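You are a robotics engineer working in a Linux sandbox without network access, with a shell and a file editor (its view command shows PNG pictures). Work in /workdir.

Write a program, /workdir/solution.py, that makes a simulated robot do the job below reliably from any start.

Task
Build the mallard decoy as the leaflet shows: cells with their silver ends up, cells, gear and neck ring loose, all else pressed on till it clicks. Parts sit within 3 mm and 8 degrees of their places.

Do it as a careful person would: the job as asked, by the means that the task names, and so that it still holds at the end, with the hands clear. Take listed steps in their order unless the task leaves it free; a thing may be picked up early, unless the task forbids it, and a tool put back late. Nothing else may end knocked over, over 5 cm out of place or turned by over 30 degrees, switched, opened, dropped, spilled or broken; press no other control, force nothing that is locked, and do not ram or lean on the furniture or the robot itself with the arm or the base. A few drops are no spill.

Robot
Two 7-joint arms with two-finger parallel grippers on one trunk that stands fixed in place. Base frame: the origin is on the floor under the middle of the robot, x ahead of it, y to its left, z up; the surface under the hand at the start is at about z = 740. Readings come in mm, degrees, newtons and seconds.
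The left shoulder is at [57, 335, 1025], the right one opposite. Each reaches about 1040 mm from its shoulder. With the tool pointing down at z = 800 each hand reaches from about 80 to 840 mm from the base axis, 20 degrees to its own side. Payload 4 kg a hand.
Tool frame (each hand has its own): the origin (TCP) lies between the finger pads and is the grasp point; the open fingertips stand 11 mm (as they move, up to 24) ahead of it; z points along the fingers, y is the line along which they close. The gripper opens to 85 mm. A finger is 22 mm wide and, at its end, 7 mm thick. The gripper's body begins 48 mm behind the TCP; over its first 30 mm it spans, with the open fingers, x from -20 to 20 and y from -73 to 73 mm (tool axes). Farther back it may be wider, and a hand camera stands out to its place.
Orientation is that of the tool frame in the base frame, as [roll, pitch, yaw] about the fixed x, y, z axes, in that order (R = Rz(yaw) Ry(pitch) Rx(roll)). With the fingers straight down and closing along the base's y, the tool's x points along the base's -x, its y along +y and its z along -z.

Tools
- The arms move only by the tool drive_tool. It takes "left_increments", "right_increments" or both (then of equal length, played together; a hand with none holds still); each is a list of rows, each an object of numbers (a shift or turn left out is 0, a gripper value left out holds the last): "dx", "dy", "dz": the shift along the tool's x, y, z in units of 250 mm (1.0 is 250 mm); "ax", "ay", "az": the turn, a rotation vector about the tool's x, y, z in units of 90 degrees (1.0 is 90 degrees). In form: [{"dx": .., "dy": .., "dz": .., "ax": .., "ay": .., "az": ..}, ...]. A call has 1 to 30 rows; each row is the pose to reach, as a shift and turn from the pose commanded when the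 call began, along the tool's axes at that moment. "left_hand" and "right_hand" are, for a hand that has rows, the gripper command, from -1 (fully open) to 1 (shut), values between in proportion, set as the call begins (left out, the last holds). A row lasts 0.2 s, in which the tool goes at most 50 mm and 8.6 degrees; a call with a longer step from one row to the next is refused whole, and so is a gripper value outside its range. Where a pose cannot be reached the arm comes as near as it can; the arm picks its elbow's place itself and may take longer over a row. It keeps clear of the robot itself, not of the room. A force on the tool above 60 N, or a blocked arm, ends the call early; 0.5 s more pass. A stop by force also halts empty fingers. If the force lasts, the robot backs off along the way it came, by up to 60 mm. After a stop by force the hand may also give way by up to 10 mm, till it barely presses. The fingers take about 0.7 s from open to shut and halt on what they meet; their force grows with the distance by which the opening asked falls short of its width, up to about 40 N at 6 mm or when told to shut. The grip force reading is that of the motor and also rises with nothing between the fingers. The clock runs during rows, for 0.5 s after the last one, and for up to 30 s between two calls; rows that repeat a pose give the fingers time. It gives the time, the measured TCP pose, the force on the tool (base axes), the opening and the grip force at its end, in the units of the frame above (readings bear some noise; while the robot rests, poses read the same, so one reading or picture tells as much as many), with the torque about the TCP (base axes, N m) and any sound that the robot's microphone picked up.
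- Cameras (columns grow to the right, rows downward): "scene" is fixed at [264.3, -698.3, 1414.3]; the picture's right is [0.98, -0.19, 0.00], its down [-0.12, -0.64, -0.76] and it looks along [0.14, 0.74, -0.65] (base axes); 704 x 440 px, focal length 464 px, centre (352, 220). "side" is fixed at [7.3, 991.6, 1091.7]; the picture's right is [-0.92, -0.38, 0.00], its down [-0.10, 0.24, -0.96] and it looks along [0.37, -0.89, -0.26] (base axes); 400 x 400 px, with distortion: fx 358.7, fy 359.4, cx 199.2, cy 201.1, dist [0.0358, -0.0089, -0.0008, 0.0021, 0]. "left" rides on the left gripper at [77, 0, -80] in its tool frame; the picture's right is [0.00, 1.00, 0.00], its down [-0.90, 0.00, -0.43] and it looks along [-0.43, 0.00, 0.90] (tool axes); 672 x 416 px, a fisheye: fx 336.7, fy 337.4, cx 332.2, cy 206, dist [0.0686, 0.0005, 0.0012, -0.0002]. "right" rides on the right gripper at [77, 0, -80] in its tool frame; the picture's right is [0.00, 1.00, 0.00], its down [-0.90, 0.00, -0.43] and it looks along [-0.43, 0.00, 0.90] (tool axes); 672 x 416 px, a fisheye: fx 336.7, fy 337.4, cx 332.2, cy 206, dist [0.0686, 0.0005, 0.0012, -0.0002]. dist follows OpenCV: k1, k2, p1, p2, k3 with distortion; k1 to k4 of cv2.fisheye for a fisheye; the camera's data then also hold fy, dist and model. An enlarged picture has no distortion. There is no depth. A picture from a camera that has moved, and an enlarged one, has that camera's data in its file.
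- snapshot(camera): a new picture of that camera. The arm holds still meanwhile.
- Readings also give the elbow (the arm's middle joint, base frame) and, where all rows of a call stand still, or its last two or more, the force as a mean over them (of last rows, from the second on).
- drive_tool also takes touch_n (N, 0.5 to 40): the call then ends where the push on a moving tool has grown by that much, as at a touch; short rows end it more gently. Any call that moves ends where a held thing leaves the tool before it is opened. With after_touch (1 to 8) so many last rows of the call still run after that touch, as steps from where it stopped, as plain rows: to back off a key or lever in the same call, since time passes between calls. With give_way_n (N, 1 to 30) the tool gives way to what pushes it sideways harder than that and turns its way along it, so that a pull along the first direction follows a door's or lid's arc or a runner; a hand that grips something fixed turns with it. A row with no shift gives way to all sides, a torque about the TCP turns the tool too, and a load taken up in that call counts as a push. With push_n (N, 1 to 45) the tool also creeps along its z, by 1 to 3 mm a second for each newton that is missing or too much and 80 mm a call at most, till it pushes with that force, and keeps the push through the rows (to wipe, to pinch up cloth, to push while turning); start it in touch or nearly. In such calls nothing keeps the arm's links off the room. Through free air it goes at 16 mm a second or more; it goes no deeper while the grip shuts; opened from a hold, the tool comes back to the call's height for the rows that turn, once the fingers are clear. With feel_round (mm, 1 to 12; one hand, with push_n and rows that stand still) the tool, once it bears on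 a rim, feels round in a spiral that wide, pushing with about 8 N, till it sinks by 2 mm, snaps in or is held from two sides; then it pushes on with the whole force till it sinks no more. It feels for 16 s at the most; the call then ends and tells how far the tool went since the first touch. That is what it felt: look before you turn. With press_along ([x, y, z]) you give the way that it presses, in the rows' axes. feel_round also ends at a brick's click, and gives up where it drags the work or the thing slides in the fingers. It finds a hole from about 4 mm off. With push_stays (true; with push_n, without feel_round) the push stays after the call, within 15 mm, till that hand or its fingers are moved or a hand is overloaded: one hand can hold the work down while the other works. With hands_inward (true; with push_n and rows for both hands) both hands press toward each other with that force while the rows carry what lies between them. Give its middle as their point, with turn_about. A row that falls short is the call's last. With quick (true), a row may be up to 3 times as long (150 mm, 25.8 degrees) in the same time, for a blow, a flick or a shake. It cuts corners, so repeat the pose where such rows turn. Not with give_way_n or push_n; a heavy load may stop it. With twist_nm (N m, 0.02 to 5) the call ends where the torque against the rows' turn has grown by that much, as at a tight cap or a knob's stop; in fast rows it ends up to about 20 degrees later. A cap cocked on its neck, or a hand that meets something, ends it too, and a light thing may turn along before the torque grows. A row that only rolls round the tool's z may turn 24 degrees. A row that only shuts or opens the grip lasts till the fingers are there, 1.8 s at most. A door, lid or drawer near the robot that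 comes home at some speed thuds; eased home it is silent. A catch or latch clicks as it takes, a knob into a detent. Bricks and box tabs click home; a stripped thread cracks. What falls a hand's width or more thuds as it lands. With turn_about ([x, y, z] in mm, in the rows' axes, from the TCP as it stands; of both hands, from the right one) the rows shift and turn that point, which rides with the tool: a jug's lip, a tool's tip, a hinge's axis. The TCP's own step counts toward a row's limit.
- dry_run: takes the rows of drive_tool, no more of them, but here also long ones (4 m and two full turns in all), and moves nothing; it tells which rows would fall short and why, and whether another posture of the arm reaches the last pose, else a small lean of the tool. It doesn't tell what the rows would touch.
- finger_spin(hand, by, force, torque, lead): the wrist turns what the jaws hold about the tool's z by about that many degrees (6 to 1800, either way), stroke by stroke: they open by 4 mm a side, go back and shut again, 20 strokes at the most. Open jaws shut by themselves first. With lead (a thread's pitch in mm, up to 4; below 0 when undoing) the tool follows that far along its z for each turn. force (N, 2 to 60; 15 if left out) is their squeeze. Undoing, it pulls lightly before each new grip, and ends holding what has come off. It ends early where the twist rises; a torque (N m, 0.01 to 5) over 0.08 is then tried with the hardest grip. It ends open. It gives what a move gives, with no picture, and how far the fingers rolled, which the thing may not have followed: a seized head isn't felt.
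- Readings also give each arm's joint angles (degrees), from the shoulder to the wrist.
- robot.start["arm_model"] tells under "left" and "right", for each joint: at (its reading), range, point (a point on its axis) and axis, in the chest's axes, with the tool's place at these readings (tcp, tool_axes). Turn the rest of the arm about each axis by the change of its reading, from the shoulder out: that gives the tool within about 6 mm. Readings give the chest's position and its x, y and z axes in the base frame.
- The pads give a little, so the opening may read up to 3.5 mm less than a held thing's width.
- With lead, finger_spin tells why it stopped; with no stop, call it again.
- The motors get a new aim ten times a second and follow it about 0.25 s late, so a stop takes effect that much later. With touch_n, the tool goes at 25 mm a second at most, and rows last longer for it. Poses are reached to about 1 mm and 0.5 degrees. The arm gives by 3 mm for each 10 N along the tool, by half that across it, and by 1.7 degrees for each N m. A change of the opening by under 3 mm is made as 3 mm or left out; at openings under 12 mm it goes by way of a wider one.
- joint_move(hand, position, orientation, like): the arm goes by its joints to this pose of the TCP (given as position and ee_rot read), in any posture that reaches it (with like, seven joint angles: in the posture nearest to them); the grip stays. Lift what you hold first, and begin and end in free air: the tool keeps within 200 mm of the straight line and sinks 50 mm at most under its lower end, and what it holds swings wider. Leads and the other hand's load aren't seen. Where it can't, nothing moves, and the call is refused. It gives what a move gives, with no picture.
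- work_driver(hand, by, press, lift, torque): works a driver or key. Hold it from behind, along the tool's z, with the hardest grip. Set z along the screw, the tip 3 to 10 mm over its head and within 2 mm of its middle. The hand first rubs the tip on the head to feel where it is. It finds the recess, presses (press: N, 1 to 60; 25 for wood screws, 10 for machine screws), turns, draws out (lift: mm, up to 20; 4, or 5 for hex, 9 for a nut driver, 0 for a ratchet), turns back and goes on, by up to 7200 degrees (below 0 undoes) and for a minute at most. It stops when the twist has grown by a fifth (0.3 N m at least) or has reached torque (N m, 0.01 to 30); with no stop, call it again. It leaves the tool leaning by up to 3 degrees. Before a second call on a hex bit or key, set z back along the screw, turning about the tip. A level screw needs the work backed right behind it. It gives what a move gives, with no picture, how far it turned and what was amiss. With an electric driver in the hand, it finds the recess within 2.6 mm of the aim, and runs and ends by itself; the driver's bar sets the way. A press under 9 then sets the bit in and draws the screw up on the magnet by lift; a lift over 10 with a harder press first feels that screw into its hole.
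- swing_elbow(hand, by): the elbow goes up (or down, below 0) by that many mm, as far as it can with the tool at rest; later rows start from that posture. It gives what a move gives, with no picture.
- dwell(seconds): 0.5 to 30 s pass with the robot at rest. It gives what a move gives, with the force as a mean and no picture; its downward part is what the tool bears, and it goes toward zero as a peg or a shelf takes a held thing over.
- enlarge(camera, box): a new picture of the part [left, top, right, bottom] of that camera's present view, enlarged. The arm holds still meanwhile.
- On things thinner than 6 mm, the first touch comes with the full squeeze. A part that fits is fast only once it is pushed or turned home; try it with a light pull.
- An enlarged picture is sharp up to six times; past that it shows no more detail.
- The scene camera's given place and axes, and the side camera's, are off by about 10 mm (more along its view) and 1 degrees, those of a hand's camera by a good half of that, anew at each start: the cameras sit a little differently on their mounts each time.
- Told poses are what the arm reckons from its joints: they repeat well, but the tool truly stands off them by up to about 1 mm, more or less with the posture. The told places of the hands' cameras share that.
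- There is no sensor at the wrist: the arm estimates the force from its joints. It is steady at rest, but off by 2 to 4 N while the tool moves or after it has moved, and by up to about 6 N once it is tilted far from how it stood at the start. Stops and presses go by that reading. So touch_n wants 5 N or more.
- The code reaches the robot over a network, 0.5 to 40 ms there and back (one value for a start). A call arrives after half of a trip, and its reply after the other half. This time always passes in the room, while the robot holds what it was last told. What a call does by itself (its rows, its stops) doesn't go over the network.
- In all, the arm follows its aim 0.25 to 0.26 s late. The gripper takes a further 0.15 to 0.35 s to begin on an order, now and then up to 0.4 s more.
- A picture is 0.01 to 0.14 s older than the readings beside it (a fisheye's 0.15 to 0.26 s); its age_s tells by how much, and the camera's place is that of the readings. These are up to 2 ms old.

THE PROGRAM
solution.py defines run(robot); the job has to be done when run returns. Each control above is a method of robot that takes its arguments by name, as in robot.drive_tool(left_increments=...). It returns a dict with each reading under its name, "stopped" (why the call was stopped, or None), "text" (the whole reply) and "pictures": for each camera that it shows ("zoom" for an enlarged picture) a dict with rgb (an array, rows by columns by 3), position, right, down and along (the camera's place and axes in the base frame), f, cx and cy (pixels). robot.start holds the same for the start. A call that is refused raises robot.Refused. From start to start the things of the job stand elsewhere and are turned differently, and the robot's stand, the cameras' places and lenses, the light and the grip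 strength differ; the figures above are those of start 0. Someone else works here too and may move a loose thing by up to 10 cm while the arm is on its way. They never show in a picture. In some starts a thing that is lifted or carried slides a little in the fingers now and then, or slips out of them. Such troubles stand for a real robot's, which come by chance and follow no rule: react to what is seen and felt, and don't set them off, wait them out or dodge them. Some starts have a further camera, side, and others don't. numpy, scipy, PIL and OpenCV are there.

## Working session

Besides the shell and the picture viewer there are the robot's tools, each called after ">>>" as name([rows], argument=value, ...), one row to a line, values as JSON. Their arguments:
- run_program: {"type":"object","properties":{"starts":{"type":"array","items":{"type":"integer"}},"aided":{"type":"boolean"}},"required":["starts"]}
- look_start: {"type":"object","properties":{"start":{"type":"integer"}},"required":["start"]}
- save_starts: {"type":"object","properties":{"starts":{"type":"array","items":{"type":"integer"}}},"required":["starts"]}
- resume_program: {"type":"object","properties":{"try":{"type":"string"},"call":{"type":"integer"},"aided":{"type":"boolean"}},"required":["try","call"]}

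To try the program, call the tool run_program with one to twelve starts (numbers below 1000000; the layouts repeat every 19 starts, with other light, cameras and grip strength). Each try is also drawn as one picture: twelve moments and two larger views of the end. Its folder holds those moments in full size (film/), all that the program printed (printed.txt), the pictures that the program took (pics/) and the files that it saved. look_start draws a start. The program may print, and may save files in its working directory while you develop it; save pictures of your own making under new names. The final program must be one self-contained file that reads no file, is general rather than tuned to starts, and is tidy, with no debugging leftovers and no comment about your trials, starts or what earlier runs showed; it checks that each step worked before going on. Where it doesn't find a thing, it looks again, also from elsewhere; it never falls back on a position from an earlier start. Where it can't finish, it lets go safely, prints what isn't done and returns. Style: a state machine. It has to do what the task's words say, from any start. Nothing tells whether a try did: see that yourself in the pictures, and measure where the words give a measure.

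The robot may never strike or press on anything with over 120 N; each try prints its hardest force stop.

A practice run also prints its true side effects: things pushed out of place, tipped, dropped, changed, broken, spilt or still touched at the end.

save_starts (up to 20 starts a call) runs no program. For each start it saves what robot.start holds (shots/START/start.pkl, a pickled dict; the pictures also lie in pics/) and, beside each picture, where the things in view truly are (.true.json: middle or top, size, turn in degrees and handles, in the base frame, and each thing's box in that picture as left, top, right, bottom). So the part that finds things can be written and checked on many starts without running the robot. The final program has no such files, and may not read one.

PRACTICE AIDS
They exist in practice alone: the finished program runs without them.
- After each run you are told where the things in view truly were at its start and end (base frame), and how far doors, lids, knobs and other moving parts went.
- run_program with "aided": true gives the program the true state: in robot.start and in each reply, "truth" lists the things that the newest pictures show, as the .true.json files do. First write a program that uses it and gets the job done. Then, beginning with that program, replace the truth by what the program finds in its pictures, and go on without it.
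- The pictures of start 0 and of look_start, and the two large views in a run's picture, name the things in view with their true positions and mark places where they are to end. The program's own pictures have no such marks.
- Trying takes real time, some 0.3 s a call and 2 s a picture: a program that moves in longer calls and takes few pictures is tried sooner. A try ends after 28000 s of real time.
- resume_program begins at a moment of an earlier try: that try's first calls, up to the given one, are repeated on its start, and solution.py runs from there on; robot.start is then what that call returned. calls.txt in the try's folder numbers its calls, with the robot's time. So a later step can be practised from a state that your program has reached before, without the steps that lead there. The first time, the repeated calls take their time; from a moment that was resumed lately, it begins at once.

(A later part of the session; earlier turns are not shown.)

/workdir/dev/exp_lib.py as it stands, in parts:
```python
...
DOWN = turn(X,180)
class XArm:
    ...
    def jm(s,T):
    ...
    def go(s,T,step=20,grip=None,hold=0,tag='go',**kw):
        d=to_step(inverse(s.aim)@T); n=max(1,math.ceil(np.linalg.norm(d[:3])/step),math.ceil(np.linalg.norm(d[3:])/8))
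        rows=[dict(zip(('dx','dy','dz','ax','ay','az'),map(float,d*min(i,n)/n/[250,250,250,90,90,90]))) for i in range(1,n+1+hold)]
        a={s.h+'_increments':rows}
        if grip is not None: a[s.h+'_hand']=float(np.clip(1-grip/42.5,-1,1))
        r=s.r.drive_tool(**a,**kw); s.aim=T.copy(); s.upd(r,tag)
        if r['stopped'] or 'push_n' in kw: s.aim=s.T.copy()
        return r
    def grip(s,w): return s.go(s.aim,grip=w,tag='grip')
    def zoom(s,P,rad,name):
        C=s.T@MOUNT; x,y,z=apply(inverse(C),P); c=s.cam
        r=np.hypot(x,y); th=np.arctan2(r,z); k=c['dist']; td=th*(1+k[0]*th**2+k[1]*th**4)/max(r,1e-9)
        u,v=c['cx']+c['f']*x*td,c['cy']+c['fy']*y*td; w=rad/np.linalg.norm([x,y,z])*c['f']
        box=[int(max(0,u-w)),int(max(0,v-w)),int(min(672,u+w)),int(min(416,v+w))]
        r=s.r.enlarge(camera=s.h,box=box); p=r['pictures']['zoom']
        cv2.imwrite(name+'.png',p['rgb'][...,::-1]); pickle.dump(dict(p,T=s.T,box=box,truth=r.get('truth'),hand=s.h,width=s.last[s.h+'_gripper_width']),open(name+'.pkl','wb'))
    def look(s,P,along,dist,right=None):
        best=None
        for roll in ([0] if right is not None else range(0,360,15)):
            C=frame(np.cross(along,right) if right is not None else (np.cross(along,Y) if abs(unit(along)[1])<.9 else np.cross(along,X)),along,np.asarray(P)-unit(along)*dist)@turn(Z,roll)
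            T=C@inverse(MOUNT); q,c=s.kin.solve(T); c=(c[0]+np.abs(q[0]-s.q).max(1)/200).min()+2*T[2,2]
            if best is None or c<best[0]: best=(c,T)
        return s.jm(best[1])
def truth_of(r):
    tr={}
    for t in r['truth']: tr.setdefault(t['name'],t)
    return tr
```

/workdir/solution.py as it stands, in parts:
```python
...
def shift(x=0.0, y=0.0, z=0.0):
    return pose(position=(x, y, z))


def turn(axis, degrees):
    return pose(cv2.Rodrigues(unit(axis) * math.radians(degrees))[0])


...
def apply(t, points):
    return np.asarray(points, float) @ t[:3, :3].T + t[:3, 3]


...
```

View /workdir/runs/003_start1/hull_all.png

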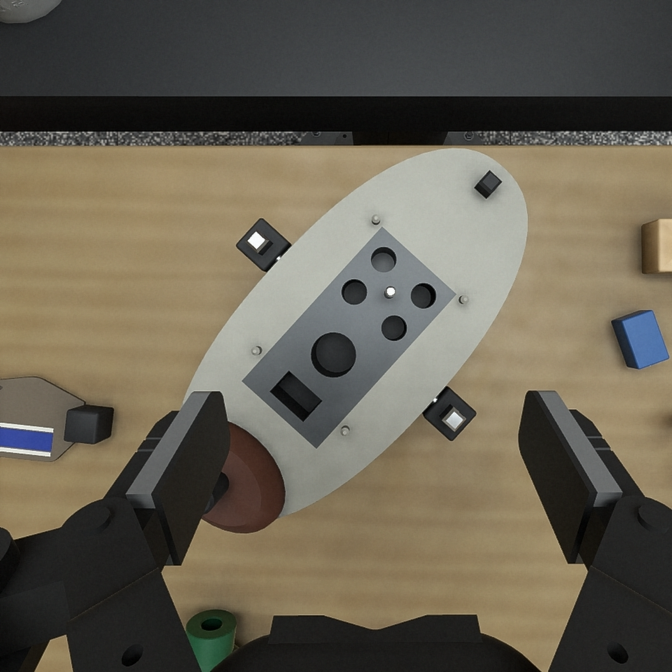

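```bash
cd /workdir; cat dev/mont.py; ls view runs/003_start1 runs/004_start3; python dev/mont.py view/m1.png 4 400 0 runs/004_start3/{cell,gear,lid,motor,receiver,back,head,ring,tail,left}1.png runs/003_start1/hull_obl_all.png runs/003_start1/hull_obl0.png
```

```text
import sys
from PIL import Image, ImageDraw
def mont(files,out,cols=3,size=672,rot=0):
    n=len(files); rows=(n+cols-1)//cols
    im=Image.new('RGB',(size*cols,size*rows))
    for i,f in enumerate(files):
        a=Image.open(f).convert('RGB').rotate(rot); s=size/max(a.size); a=a.resize((int(a.size[0]*s),int(a.size[1]*s)),Image.LANCZOS)
        ImageDraw.Draw(a).text((3,3),f.split('/')[-1],fill=(255,0,255))
        im.paste(a,(size*(i%cols),size*(i//cols)))
    im.save(out)
if __name__=='__main__':
    mont(sys.argv[5:],sys.argv[1],int(sys.argv[2]),int(sys.argv[3]),int(sys.argv[4]))
runs/003_start1:
calls.txt
film
film.png
hull_all.pkl
hull_all.png
hull_obl0.pkl
hull_obl0.png
hull_obl1.pkl
hull_obl1.png
hull_obl2.pkl
hull_obl2.png
hull_obl3.pkl
hull_obl3.png
hull_obl_all.pkl
hull_obl_all.png
hull_oblw.pkl
hull_oblw.png
hull_top0.pkl
hull_top0.png
hull_top1.pkl
hull_top1.png
hull_top2.pkl
hull_top2.png
hull_top3.pkl
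hull_top3.png
hull_w0.pkl
hull_w0.png
hull_w1.pkl
hull_w1.png
leaf0.pkl
leaf0.png
leaf1.pkl
leaf1.png
leaf2.pkl
leaf2.png
leaf3.pkl
leaf3.png
leaf4.pkl
leaf4.png
pics
printed.txt
solution.py

runs/004_start3:
back0.pkl
back0.png
back1.pkl
back1.png
back2.pkl
back2.png
back3.pkl
back3.png
calls.txt
cell0.pkl
cell0.png
cell1.pkl
cell1.png
cell2.pkl
cell2.png
cell3.pkl
cell3.png
film
film.png
gear0.pkl
gear0.png
gear1.pkl
gear1.png
gear2.pkl
gear2.png
gear3.pkl
gear3.png
head0.pkl
head0.png
head1.pkl
head1.png
head2.pkl
head2.png
head3.pkl
head3.png
left0.pkl
left0.png
left1.pkl
left1.png
left2.pkl
left2.png
left3.pkl
left3.png
lid0.pkl
lid0.png
lid1.pkl
lid1.png
lid2.pkl
lid2.png
lid3.pkl
lid3.png
motor0.pkl
motor0.png
motor1.pkl
motor1.png
motor2.pkl
motor2.png
motor3.pkl
motor3.png
pics
printed.txt
receiver0.pkl
receiver0.png
receiver1.pkl
receiver1.png
receiver2.pkl
receiver2.png
receiver3.pkl
receiver3.png
right0.pkl
right0.png
right1.pkl
right1.png
right2.pkl
right2.png
right3.pkl
right3.png
ring0.pkl
ring0.png
ring1.pkl
ring1.png
ring2.pkl
ring2.png
ring3.pkl
ring3.png
solution.py
tail0.pkl
tail0.png
tail1.pkl
tail1.png
tail2.pkl
tail2.png
tail3.pkl
tail3.png
truth.pkl

view:
a.png
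b.png
c.png
scenes0.png
scenes1.png
scenes2.png
```

View /workdir/view/m1.png

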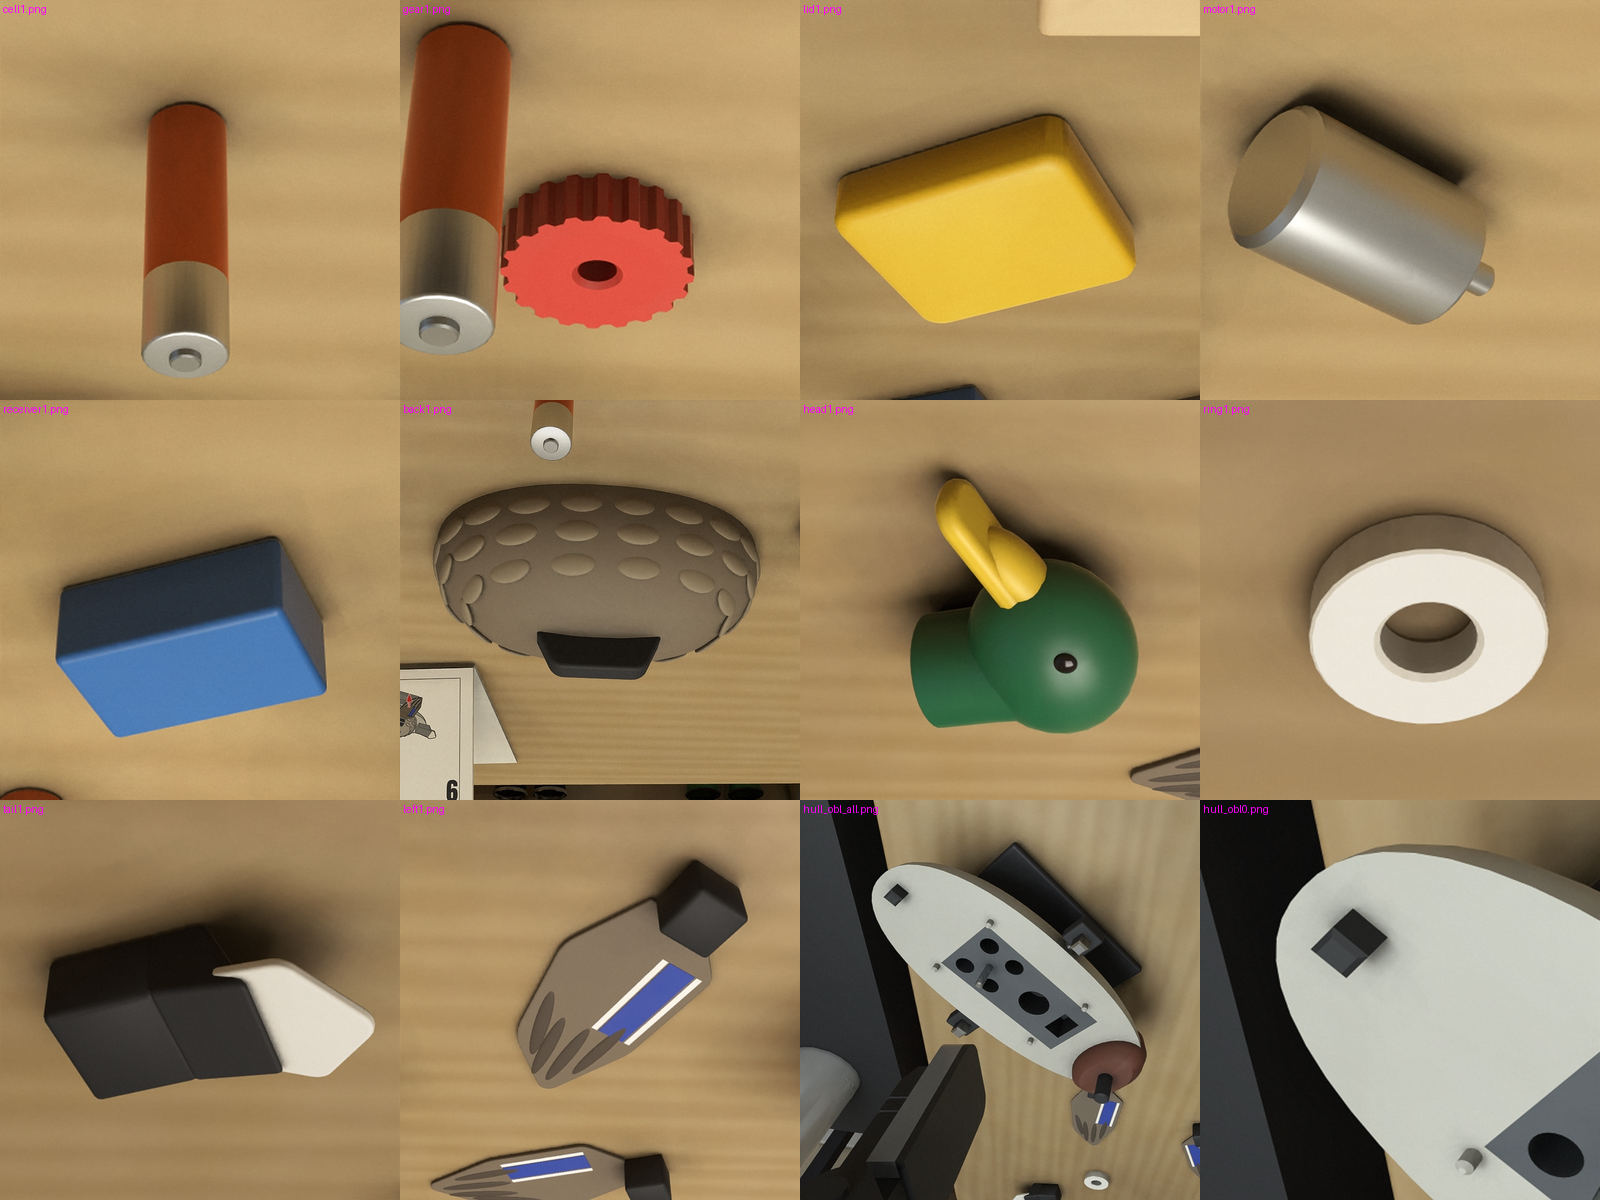

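```bash
cd /workdir; python dev/mont.py view/m1.png 3 600 0 runs/003_start1/leaf{0,1,2,3,4}.png runs/003_start1/hull_oblw.png; ls start0 start0/pics; cat runs/007_start3/printed.txt | tail -40
```

```text
start0:
pics

start0/pics:
000_left.json
000_left.png
000_right.json
000_right.png
000_scene.json
000_scene.png
000_side.json
000_side.png
jm left 87.0 [571.6, 275.4, 1021.7] err [ 0.45  0.56  0.3  -0.1  -0.    0.1 ] F [1.0, 1.0, -1.3] w 12.0 41.7 None 
go left 89.3 [570.7, 275.0, 841.4] err [-0.03 -0.3   0.6  -0.1  -0.    0.1 ] F [0.4, -1.4, -0.6] w 12.0 41.7 None 
go left 90.9 [571.2, 274.9, 822.1] err [-0.08  0.21 -0.1  -0.1  -0.    0.1 ] F [0.3, -1.3, -0.9] w 12.0 41.4 None 
grip left 92.0 [571.3, 274.9, 822.1] err [-0.07  0.31 -0.1  -0.1  -0.    0.1 ] F [0.3, -1.4, 0.0] w 29.9 0.0 None 
go left 95.1 [570.5, 274.9, 1072.1] err [-0.14 -0.49 -0.1  -0.1  -0.    0.1 ] F [2.3, -0.3, -0.8] w 29.9 0.0 None 
jm left 98.2 [429.7, 156.9, 964.7] err [ 0.04 -0.31 -0.7  -0.3   0.   -0.  ] F [0.6, -1.4, -0.5] w 29.9 0.1 None 
grip left 99.6 [429.5, 156.8, 964.4] err [ 0.03 -0.54 -0.4   0.    0.    0.  ] F [0.6, -0.7, -1.0] w 66.0 0.0 None 
go left 101.9 [429.7, 156.6, 794.1] err [-0.24 -0.44 -0.1  -0.    0.1   0.  ] F [1.3, -0.9, -0.3] w 66.0 0.1 None 
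[{'name': 'yellow cell lid', 'centre': [430.0, 157.0, 746.0], 'size': [49.0, 55.0, 13.0], 'yaw': 25.0, 'tilt': 0, 'foot_top_z': [740.0, 753.0]}]
go left 104.0 [430.2, 156.9, 763.7] err [-0.18  0.14  0.3  -0.    0.1   0.  ] F [0.8, 0.7, -0.2] w 66.0 0.1 None 
[{'name': 'yellow cell lid', 'centre': [430.0, 157.0, 746.0], 'size': [49.0, 55.0, 13.0], 'yaw': 25.0, 'tilt': 0, 'foot_top_z': [740.0, 753.0]}]
grip left 105.8 [430.2, 156.8, 763.8] err [-0.27  0.1   0.2  -0.    0.1   0.  ] F [0.8, 0.7, -0.2] w 48.8 40.9 None 
go left 108.4 [429.7, 157.0, 963.8] err [ 0.13 -0.27  0.2  -0.    0.1   0.  ] F [0.2, -1.5, -1.1] w 48.8 40.8 None 
jm left 119.1 [520.5, 130.5, 1079.8] err [ 0.5  -0.32 -0.43 -0.2   0.17 -0.15] F [1.4, -0.1, -1.9] w 48.8 41.3 None 
jm right 125.3 [520.1, -54.6, 1066.6] err [ 0.65 -0.1  -0.3  -0.21  0.03  0.11] F [4.9, 0.8, -2.1] w 85.1 0.1 None 
jm right 127.7 [471.5, -45.8, 1058.9] err [ 0.22  0.03  0.37 -0.07 -0.1   0.11] F [5.3, -0.3, -1.7] w 85.1 0.0 None 
jm right 134.5 [449.7, -380.2, 1100.5] err [-0.3  0.2 -0.5 -0.1  0.  -0.2] F [2.6, 0.4, -1.2] w 85.1 0.1 None 
jm left 145.2 [430.3, 157.3, 964.0] err [ 0.15  0.4   0.    0.2  -0.   -0.1 ] F [-0.8, -0.1, 0.7] w 48.8 41.2 None 
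go left 147.5 [430.0, 157.0, 784.2] err [ 0.   0.  -0.2  0.2  0.   0. ] F [1.5, -1.6, 0.7] w 48.8 41.3 None 
go left 149.0 [430.3, 156.8, 763.8] err [-0.31  0.19  0.2   0.2   0.    0.  ] F [2.3, -1.7, 1.0] w 48.8 41.0 None 
grip left 150.2 [430.3, 156.8, 763.8] err [-0.31  0.19  0.2   0.2   0.    0.  ] F [2.1, -1.7, 0.6] w 66.0 0.1 None 
go left 153.3 [429.9, 157.1, 1014.6] err [ 0.13 -0.05 -0.6   0.1  -0.1   0.  ] F [1.1, -1.0, -1.4] w 66.0 0.1 None 
jm left 161.3 [450.0, 379.8, 1099.8] err [ 0.   0.2  0.2 -0.2  0.1 -0.2] F [0.6, 0.4, -0.2] w 66.0 0.0 None 
jm right 168.9 [350.7, -535.5, 968.1] err [-0.52 -0.27 -0.1  -0.2   0.1   0.1 ] F [3.9, 0.2, 0.1] w 85.1 0.1 None 
grip right 170.2 [350.8, -535.5, 968.2] err [-0.55 -0.18 -0.2  -0.2   0.1   0.1 ] F [3.9, 0.1, 0.2] w 50.4 0.1 None 
go right 172.5 [350.8, -535.2, 797.8] err [-0.26 -0.08  0.2  -0.2   0.2   0.1 ] F [3.1, -0.6, 0.1] w 49.9 0.1 None 
[{'name': 'decoy tail', 'centre': [344.0, -514.0, 755.0], 'size': [74.0, 41.0, 29.0], 'yaw': -72.0, 'tilt': 0, 'foot_top_z': [740.0, 769.0]}]
go right 174.7 [350.7, -534.8, 768.1] err [ 0.15 -0.06 -0.1  -0.2   0.2   0.1 ] F [2.4, -0.2, -0.8] w 50.4 0.0 None 
[{'name': 'decoy tail', 'centre': [344.0, -514.0, 755.0], 'size': [74.0, 41.0, 29.0], 'yaw': -72.0, 'tilt': 0, 'foot_top_z': [740.0, 769.0]}]
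grip right 175.8 [350.6, -534.6, 768.1] err [ 0.37 -0.09 -0.1  -0.2   0.2   0.1 ] F [2.4, -0.1, -0.8] w 34.0 41.7 None 
go right 178.3 [350.0, -535.0, 968.0] err [ 0.17 -0.78  0.   -0.2   0.2   0.1 ] F [1.3, -0.3, 0.8] w 34.0 41.6 None 
jm right 185.3 [520.1, -130.1, 1079.8] err [ 0.1   0.22 -0.04  0.2  -0.19 -0.05] F [4.3, -1.4, -4.8] w 34.0 41.4 None 
jm left 190.8 [519.7, 59.6, 1065.2] err [ 0.14 -0.3   0.9   0.29  0.23  0.09] F [1.3, -0.7, -0.8] w 66.0 0.0 None 
jm left 193.2 [470.6, 52.1, 1057.7] err [-0.23 -0.17  0.1  -0.23  0.11  0.  ] F [1.7, 0.7, -1.9] w 66.0 0.1 None 
jm left 200.0 [450.5, 381.0, 1100.4] err [ 0.5 -1.  -0.4  0.   0.   0. ] F [0.5, -1.6, -0.4] w 66.0 0.0 None 
jm right 206.9 [350.6, -534.5, 968.0] err [ 0.46 -0.06  0.    0.1  -0.1   0.1 ] F [3.7, -0.5, -0.1] w 34.0 41.5 None 
go right 209.3 [351.0, -534.8, 787.6] err [ 0.05  0.23  0.4   0.1  -0.1   0.1 ] F [2.0, 0.2, 0.9] w 34.0 41.4 None 
go right 211.2 [350.7, -534.7, 770.3] err [ 0.24 -0.02 -2.3   0.1   0.    0.1 ] F [2.5, -1.5, 1.0] w 34.0 42.0 stopped in row 5 (right hand): the force on the tool changed by as much as was asked; the commanded pose now lies on the row's line, as far along as the tool got {'stopped in row 5 (right hand)': "the force on the tool changed by as much as was asked; the commanded pose now lies on the row's line, as far along as the tool got"}
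grip right 212.3 [350.7, -534.6, 770.2] err [0.1  0.03 0.1  0.   0.   0.  ] F [2.9, -1.5, 0.2] w 50.4 0.0 None 
go right 215.4 [350.0, -534.9, 1018.5] err [ 0.27 -0.75 -0.5   0.1   0.    0.1 ] F [0.9, -0.8, -0.5] w 50.4 0.0 None 
```

View /workdir/view/m1.png

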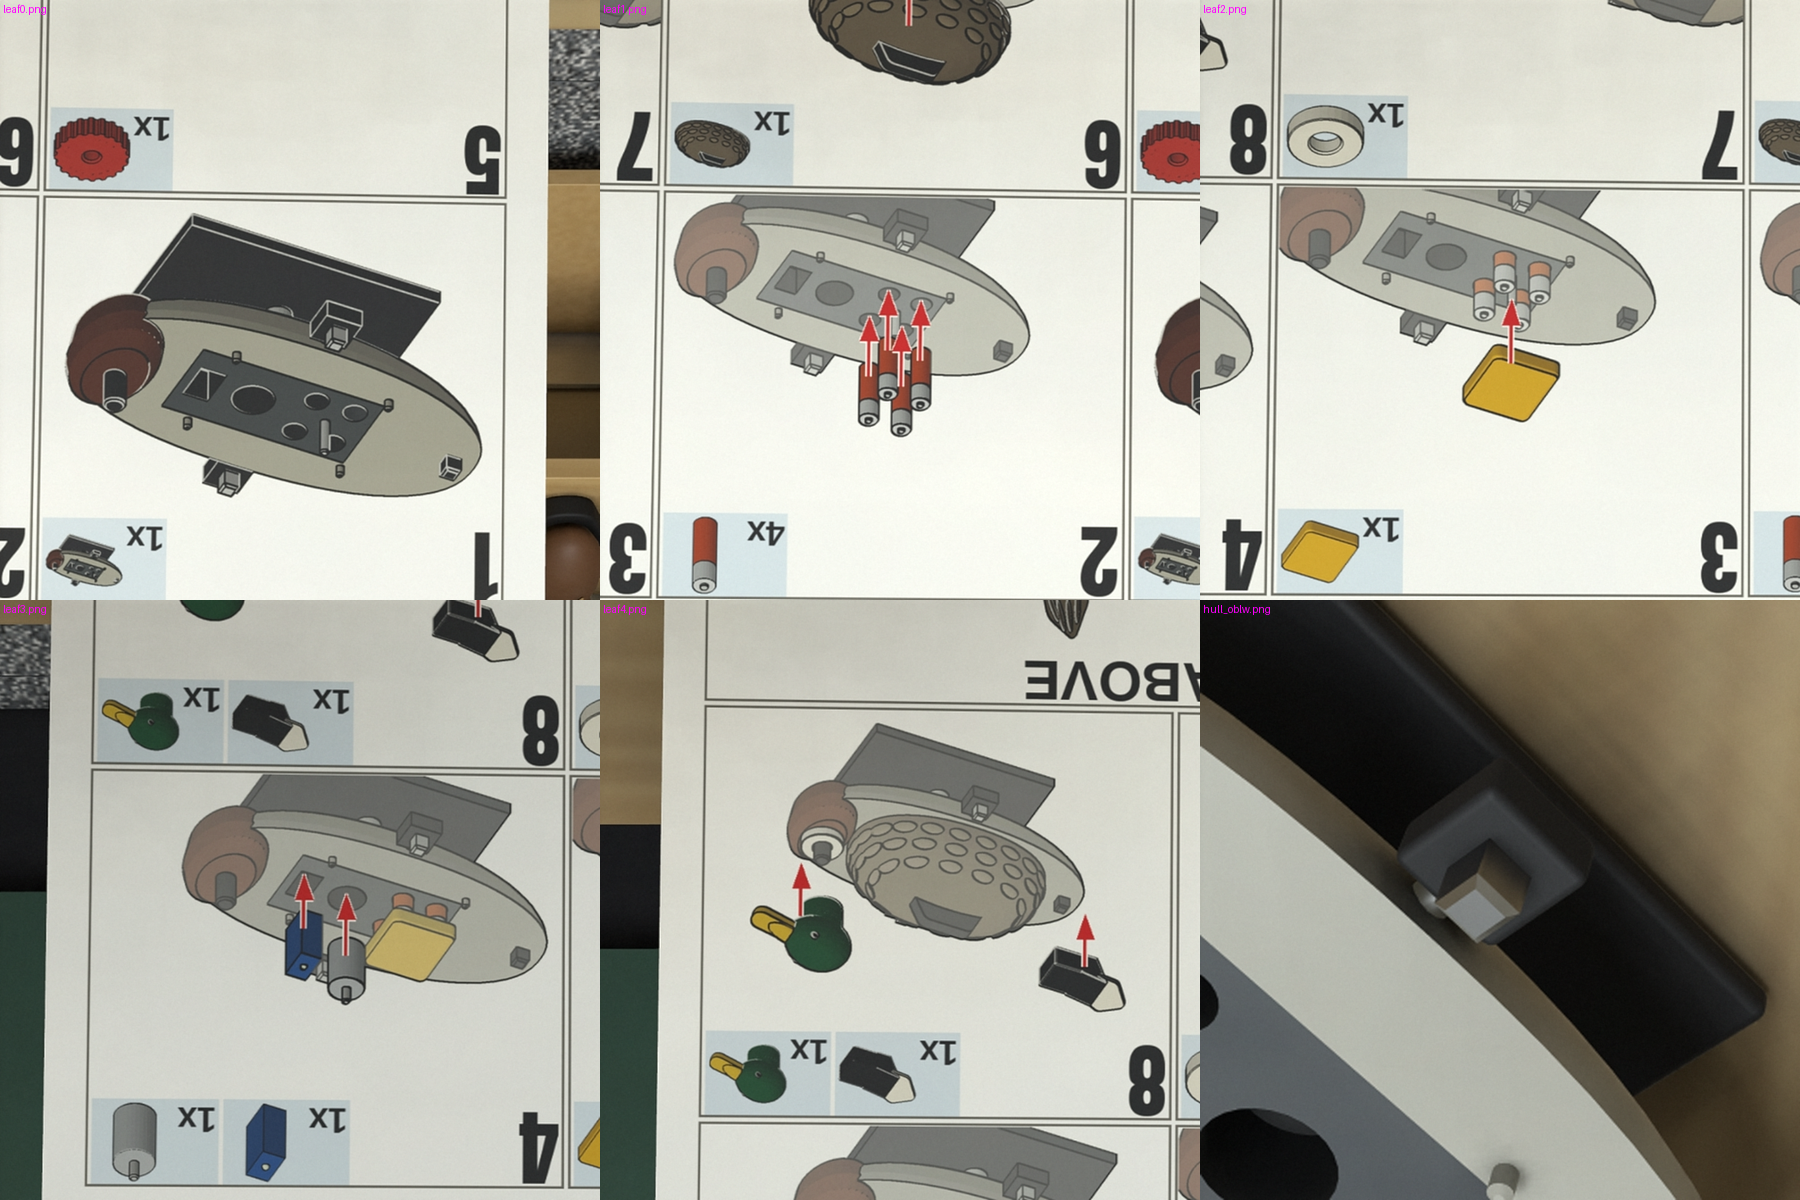

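View /workdir/start0/pics/000_left.png

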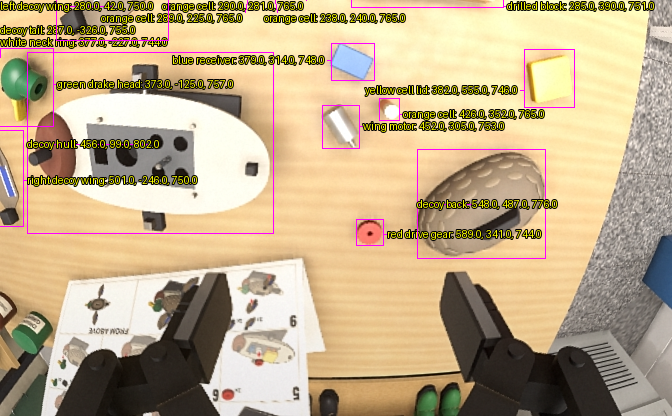

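```bash
cd /workdir; cat > dev/m2.py <<'E'
import sys,cv2,numpy as np
out=sys.argv[1]; cols=int(sys.argv[2]); sc=float(sys.argv[3]); fs=sys.argv[4:]
ims=[cv2.resize(cv2.imread(f),None,fx=sc,fy=sc,interpolation=cv2.INTER_AREA) for f in fs]
h=max(i.shape[0] for i in ims); w=max(i.shape[1] for i in ims)
rows=(len(ims)+cols-1)//cols; M=np.zeros((rows*h,cols*w,3),np.uint8)
for k,(i,f) in enumerate(zip(ims,fs)):
    i=i.copy(); cv2.putText(i,f[-28:],(2,11),0,.4,(255,0,255),1)
    M[k//cols*h:k//cols*h+i.shape[0],k%cols*w:k%cols*w+i.shape[1]]=i
cv2.imwrite(out,M)
E
python - <<'E'
import pickle,cv2,os
os.makedirs('view/raw',exist_ok=True)
for s in range(19):
    d=pickle.load(open(f'shots/{s}/start.pkl','rb'))
    for h in('left','right'): cv2.imwrite(f'view/raw/{s:02d}{h}.png',d['pictures'][h]['rgb'][...,::-1])
print({k:(v if k!='rgb' else v.shape) for k,v in d['pictures']['left'].items()})
E
python dev/m2.py view/m1.png 4 0.68 view/raw/*right.png
```

```text
{'position': array([ 347.6,  339.6, 1160.5]), 'right': array([-0.0011,  1.    ,  0.001 ]), 'down': array([9.034e-01, 6.000e-04, 4.288e-01]), 'along': array([ 0.4288,  0.0014, -0.9034]), 'f': 336.7, 'cx': 332.2, 'cy': 206.0, 'fy': 337.4, 'dist': array([ 0.0686,  0.0005,  0.0012, -0.0002]), 'model': 'fisheye', 'age_s': 0.226, 'rgb': (416, 672, 3)}
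```

View /workdir/view/m1.png

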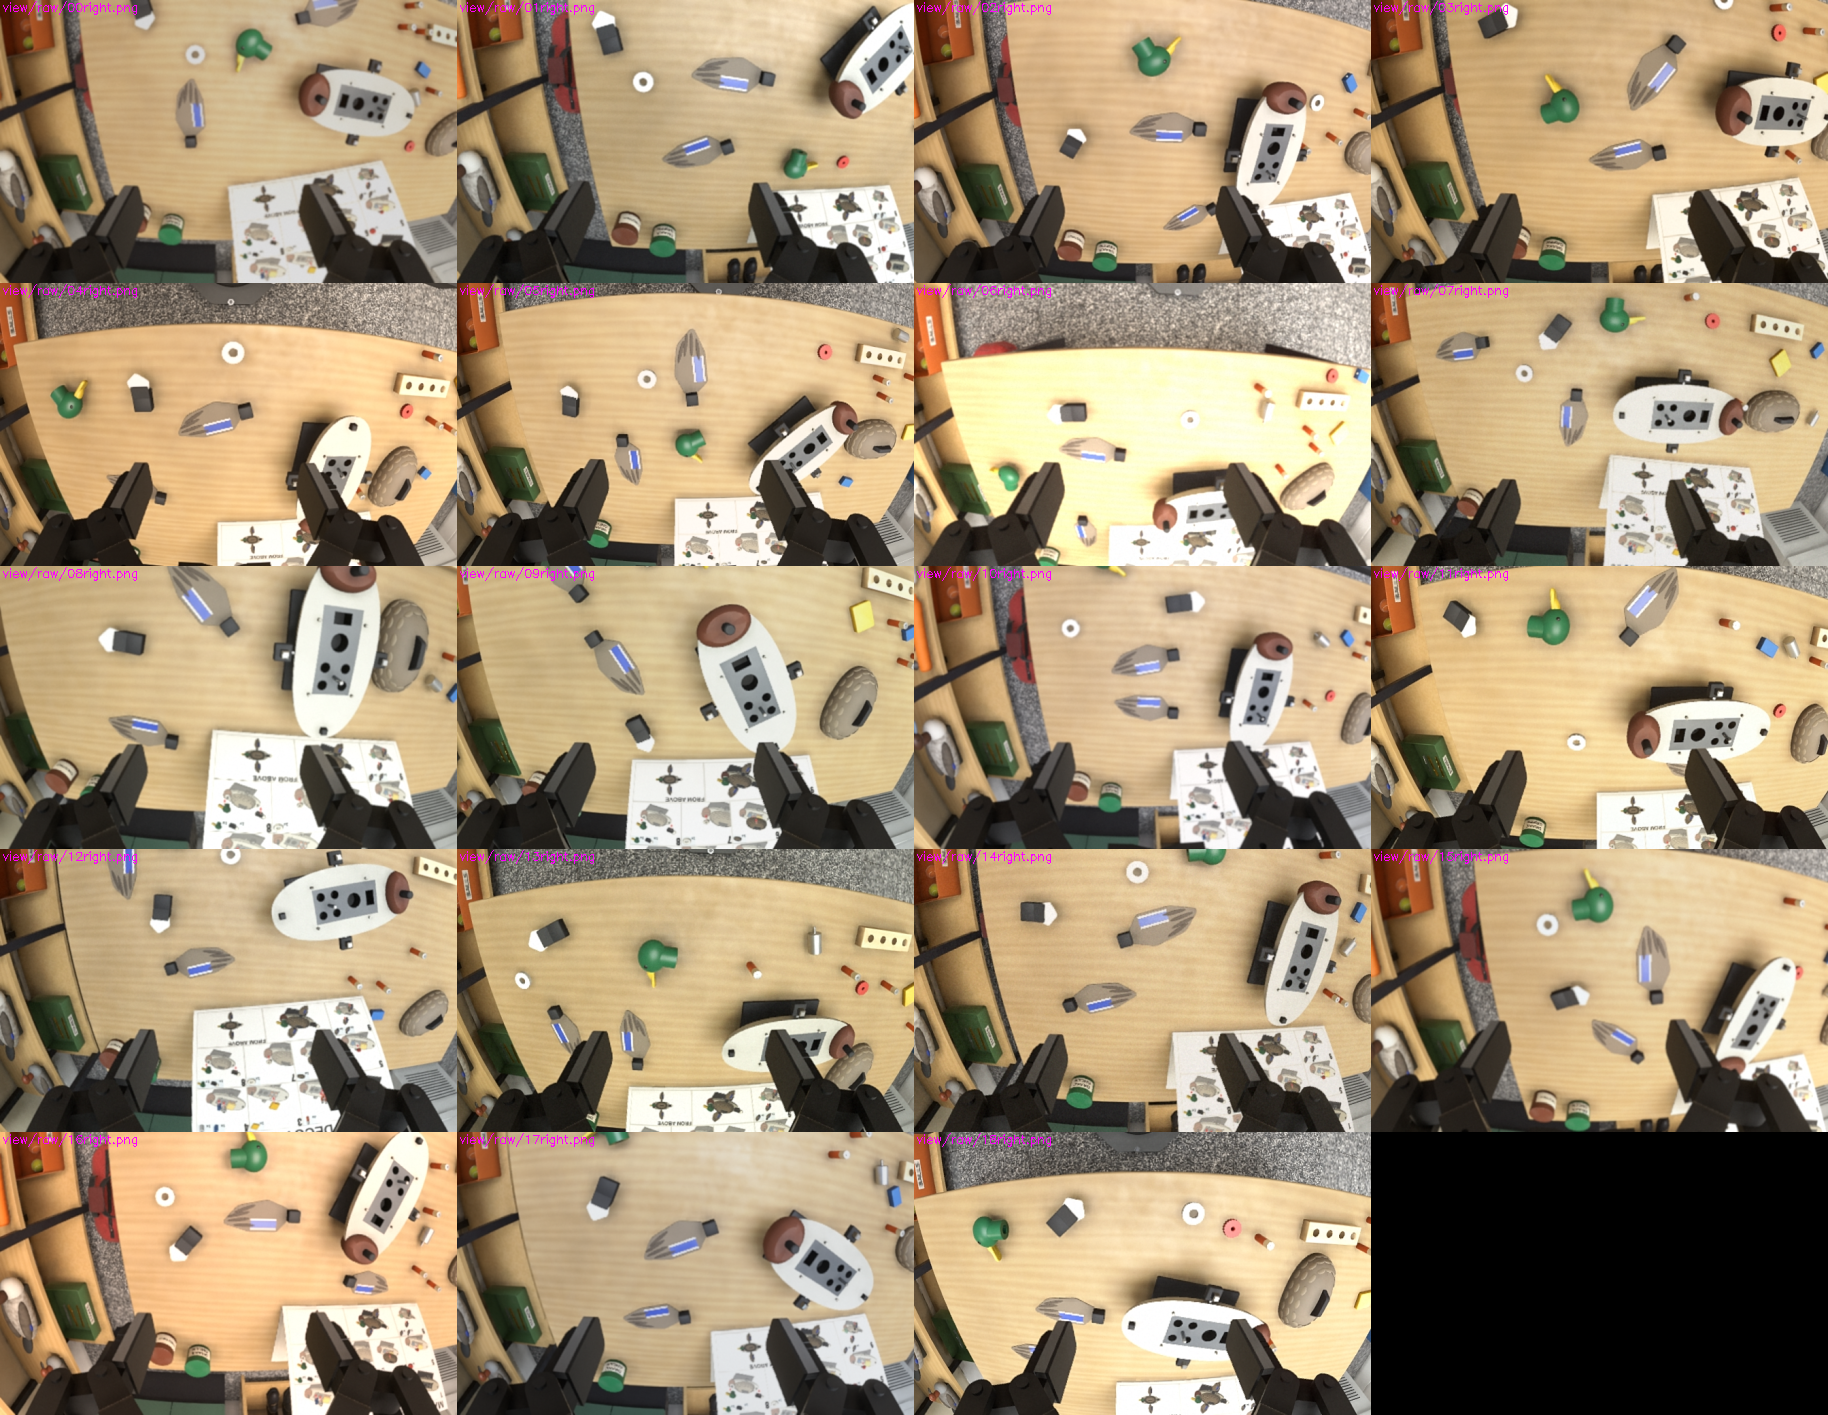

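```bash
cd /workdir; cat > dev/exp3.py <<'E'
def run(robot):
    L=XArm(robot,'left'); R=XArm(robot,'right')
    tr=truth_of(robot.start); h=tr['decoy hull']; H=shift(h['centre'][0],h['centre'][1],740)@turn(Z,h['yaw'])
    R.jm(shift(400,-520,1120)@DOWN)
    P=lambda *p: apply(H,p)
    k=0
    def shots(tag,close=True):
        L.zoom(P(0,0,70),150,f'h{tag}_all')
        if close:
            L.zoom(P(-65,0,80),75,f'h{tag}_rear'); L.zoom(P(65,0,85),75,f'h{tag}_front')
    # wrist rolls above the hull
    for i,yaw in enumerate((-120,-45,30,105)):
        T=shift(*P(0,0,330))@turn(Z,yaw)@DOWN
        if L.jm(T): shots(f'r{i}')
    for i,(az,el,d) in enumerate(((0,45,380),(-90,45,380),(-45,25,400),(-90,12,420),(60,55,380),(-130,55,350),(10,22,330))):
        a=np.array([math.cos(math.radians(az))*math.cos(math.radians(el)),math.sin(math.radians(az))*math.cos(math.radians(el)),-math.sin(math.radians(el))])
        if L.look(P(0,0,70),a,d): shots(f'o{i}')
    r=robot.enlarge(camera='left',box=[100,50,500,250]); p=r['pictures']['zoom']; print(p['rgb'].shape,p['f'],p['cx'],p['cy'],r['text'][:400])
    r=robot.enlarge(camera='left',box=[300,0,400,300]); p=r['pictures']['zoom']; print(p['rgb'].shape,p['f'],p['cx'],p['cy'])
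    r=robot.enlarge(camera='left',box=[0,0,672,416]); p=r['pictures']['zoom']; print(p['rgb'].shape,p['f'],p['cx'],p['cy'])
    L.jm(shift(*P(0,0,330))@DOWN); L.grip(0)
    for name,(x,y,z) in dict(deck=(-92,0,78),neck=(107.4,0,125),wing=(-8.2,78,78),tail=(-121.6,0,90)).items():
        T=shift(*P(x,y,z+24.7+25))@DOWN
        L.go(shift(*P(x,y,200))@DOWN); L.go(T)
        L.go(shift(0,0,-45)@T,step=2,touch_n=6,tag=name)
        for f in (15,30,45):
            r=L.go(L.aim,hold=12,push_n=f,tag=name+str(f))
        r=robot.snapshot(camera='left'); print([t for t in r['truth'] if 'hull' in t['name']])
        L.go(shift(0,0,20)@L.aim,step=5); L.go(shift(*P(x,y,200))@DOWN)
    # sideways push on the neck post
    T=shift(*P(107.4,25,115+24.7))@DOWN
    L.go(shift(*P(107.4,25,200))@DOWN); L.go(T,step=10)
    L.go(shift(*P(107.4,10,115+24.7))@DOWN,step=1,touch_n=15,tag='side')
    r=robot.snapshot(camera='left'); print([t for t in r['truth'] if 'hull' in t['name']])
    L.go(T,step=5); L.go(shift(*P(107.4,25,300))@DOWN)
E
cat src/10* src/20* dev/exp_lib.py dev/exp3.py > solution.py
```

```text
(no output)
```

>>> run_program(starts=[3], aided=true)

```text
start 3: the program ran to its end; ended at 163 s after 97 calls; force stops 1, the hardest at 60 N; side effects: none; picture: runs/008_start3/film.png
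truly, at the start (base frame, mm): decoy hull middle [480.0, -31.0, 802.0], turned -90.0 degrees; orange cell middle [323.0, 69.0, 765.0], turned 105.0 degrees; orange cell middle [603.0, 104.0, 765.0], turned -73.0 degrees; orange cell middle [297.0, -28.0, 765.0], turned 176.0 degrees; orange cell middle [455.0, 259.0, 765.0], turned 82.0 degrees; red drive gear middle [341.0, -8.0, 744.0], turned -174.0 degrees; white neck ring middle [300.0, -141.0, 744.0], turned 17.0 degrees; yellow cell lid middle [430.0, 157.0, 746.0], turned 25.0 degrees; wing motor middle [549.0, 406.0, 753.0], turned 49.0 degrees; blue receiver middle [534.0, 138.0, 748.0], turned 111.0 degrees; decoy back middle [571.0, 275.0, 776.0], turned -95.0 degrees; green drake head middle [481.0, -424.0, 757.0], turned -161.0 degrees; decoy tail middle [344.0, -514.0, 755.0], turned -72.0 degrees; left decoy wing middle [440.0, -260.0, 750.0], turned -126.0 degrees; right decoy wing middle [604.0, -298.0, 750.0], turned 15.0 degrees; drilled block middle [335.0, 240.0, 751.0], turned -90.0 degrees
truly, at the end (base frame, mm): decoy hull middle [569.0, -53.0, 802.0], turned -89.0 degrees; orange cell middle [323.0, 69.0, 765.0], turned 105.0 degrees; orange cell middle [603.0, 104.0, 765.0], turned -73.0 degrees; orange cell middle [297.0, -28.0, 765.0], turned 176.0 degrees; orange cell middle [455.0, 259.0, 765.0], turned 82.0 degrees; red drive gear middle [341.0, -8.0, 744.0], turned -174.0 degrees; white neck ring middle [300.0, -141.0, 744.0], turned 17.0 degrees; yellow cell lid middle [430.0, 157.0, 746.0], turned 25.0 degrees; wing motor middle [549.0, 406.0, 753.0], turned 49.0 degrees; blue receiver middle [534.0, 138.0, 748.0], turned 111.0 degrees; decoy back middle [571.0, 275.0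, 776.0], turned -95.0 degrees; green drake head middle [481.0, -424.0, 757.0], turned -161.0 degrees; decoy tail middle [344.0, -514.0, 755.0], turned -72.0 degrees; left decoy wing middle [440.0, -260.0, 750.0], turned -126.0 degrees; right decoy wing middle [604.0, -298.0, 750.0], turned 15.0 degrees; leaflet middle [786.0, -20.0, 873.0], turned -87.0 degrees
0.  ] F [-4.7, 5.0, 16.4] w 0.0 30.4 None {'stops so far': '1, the hardest at 60 N'}
go left 129.6 [559.4, -22.8, 908.9] err [ 1.4  0.  31.1  0.1 -1.3  0. ] F [0.7, -0.2, 1.5] w 0.0 30.9 None {'stops so far': '1, the hardest at 60 N'}
go left 131.5 [481.3, 91.3, 911.1] err [ 1.3 -0.7 28.9 -0.  -1.2 -0. ] F [1.2, 0.8, 0.3] w 0.0 30.2 None {'stops so far': '1, the hardest at 60 N'}
go left 132.8 [480.6, 90.7, 849.9] err [ 0.6 -0.1 29.8  0.1 -1.4  0. ] F [2.1, -1.4, -0.2] w 0.0 31.0 None {'stops so far': '1, the hardest at 60 N'}
tail left 137.9 [479.8, 90.9, 805.2] err [-0.2 -0.3 29.5  0.1 -1.3  0. ] F [1.0, -0.6, -1.0] w 0.0 30.4 None {'stops so far': '1, the hardest at 60 N'}
tail15 left 141.0 [478.5, 90.5, 763.8] err [-1.5  0.1 70.9  0.1 -1.  -0.1] F [-2.2, 3.0, 15.3] w 0.0 30.5 None {'stops so far': '1, the hardest at 60 N'}
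tail30 left 144.1 [478.4, 90.5, 763.7] err [-0.1  0.   0.1  0.   0.3 -0. ] F [-6.4, 5.3, 29.2] w 0.0 30.8 None {'stops so far': '1, the hardest at 60 N'}
tail45 left 147.2 [478.2, 90.5, 763.6] err [-0.2 -0.   0.1 -0.   0.3 -0. ] F [-10.9, 8.0, 44.9] w 0.0 30.5 None {'stops so far': '1, the hardest at 60 N'}
[{'name': 'decoy hull', 'centre': [569.0, -53.0, 802.0], 'size': [272.0, 178.0, 125.0], 'yaw': -89.0, 'tilt': 0, 'foot_top_z': [740.0, 865.0]}]
go left 148.6 [478.6, 90.4, 763.8] err [ 0.54  0.14 19.8  -0.   -0.7   0.  ] F [0.3, 1.5, 7.6] w 0.0 30.7 None {'stops so far': '1, the hardest at 60 N'}
go left 150.7 [481.9, 91.7, 918.1] err [ 1.9 -1.1 21.9 -0.1 -0.9 -0. ] F [1.4, -1.1, -1.7] w 0.0 30.5 None {'stops so far': '1, the hardest at 60 N'}
go left 153.7 [506.9, -137.4, 916.9] err [ 1.9 -1.  23.1  0.  -1.  -0. ] F [1.7, -0.5, -2.6] w 0.0 30.8 None {'stops so far': '1, the hardest at 60 N'}
go left 155.8 [505.6, -137.4, 856.6] err [ 0.6 -1.  23.1  0.  -1.  -0. ] F [0.7, -0.8, -0.7] w 0.0 30.3 None {'stops so far': '1, the hardest at 60 N'}
side left 159.4 [491.6, -137.6, 857.1] err [ 1.6 -0.8 22.6 -0.1 -1.  -0. ] F [1.1, 0.3, -0.1] w 0.0 31.0 None {'stops so far': '1, the hardest at 60 N'}
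[{'name': 'decoy hull', 'centre': [569.0, -53.0, 802.0], 'size': [272.0, 178.0, 125.0], 'yaw': -89.0, 'tilt': 0, 'foot_top_z': [740.0, 865.0]}]
go left 160.5 [506.7, -137.9, 856.9] err [ 1.7 -0.5 22.8 -0.1 -1.  -0. ] F [1.0, -0.2, -0.9] w 0.0 31.0 None {'stops so far': '1, the hardest at 60 N'}
go left 162.8 [508.3, -137.7, 1017.4] err [ 3.3 -0.7 22.6  0.  -1.   0. ] F [0.7, 1.0, 0.4] w 0.0 30.5 None {'stops so far': '1, the hardest at 60 N'}
```

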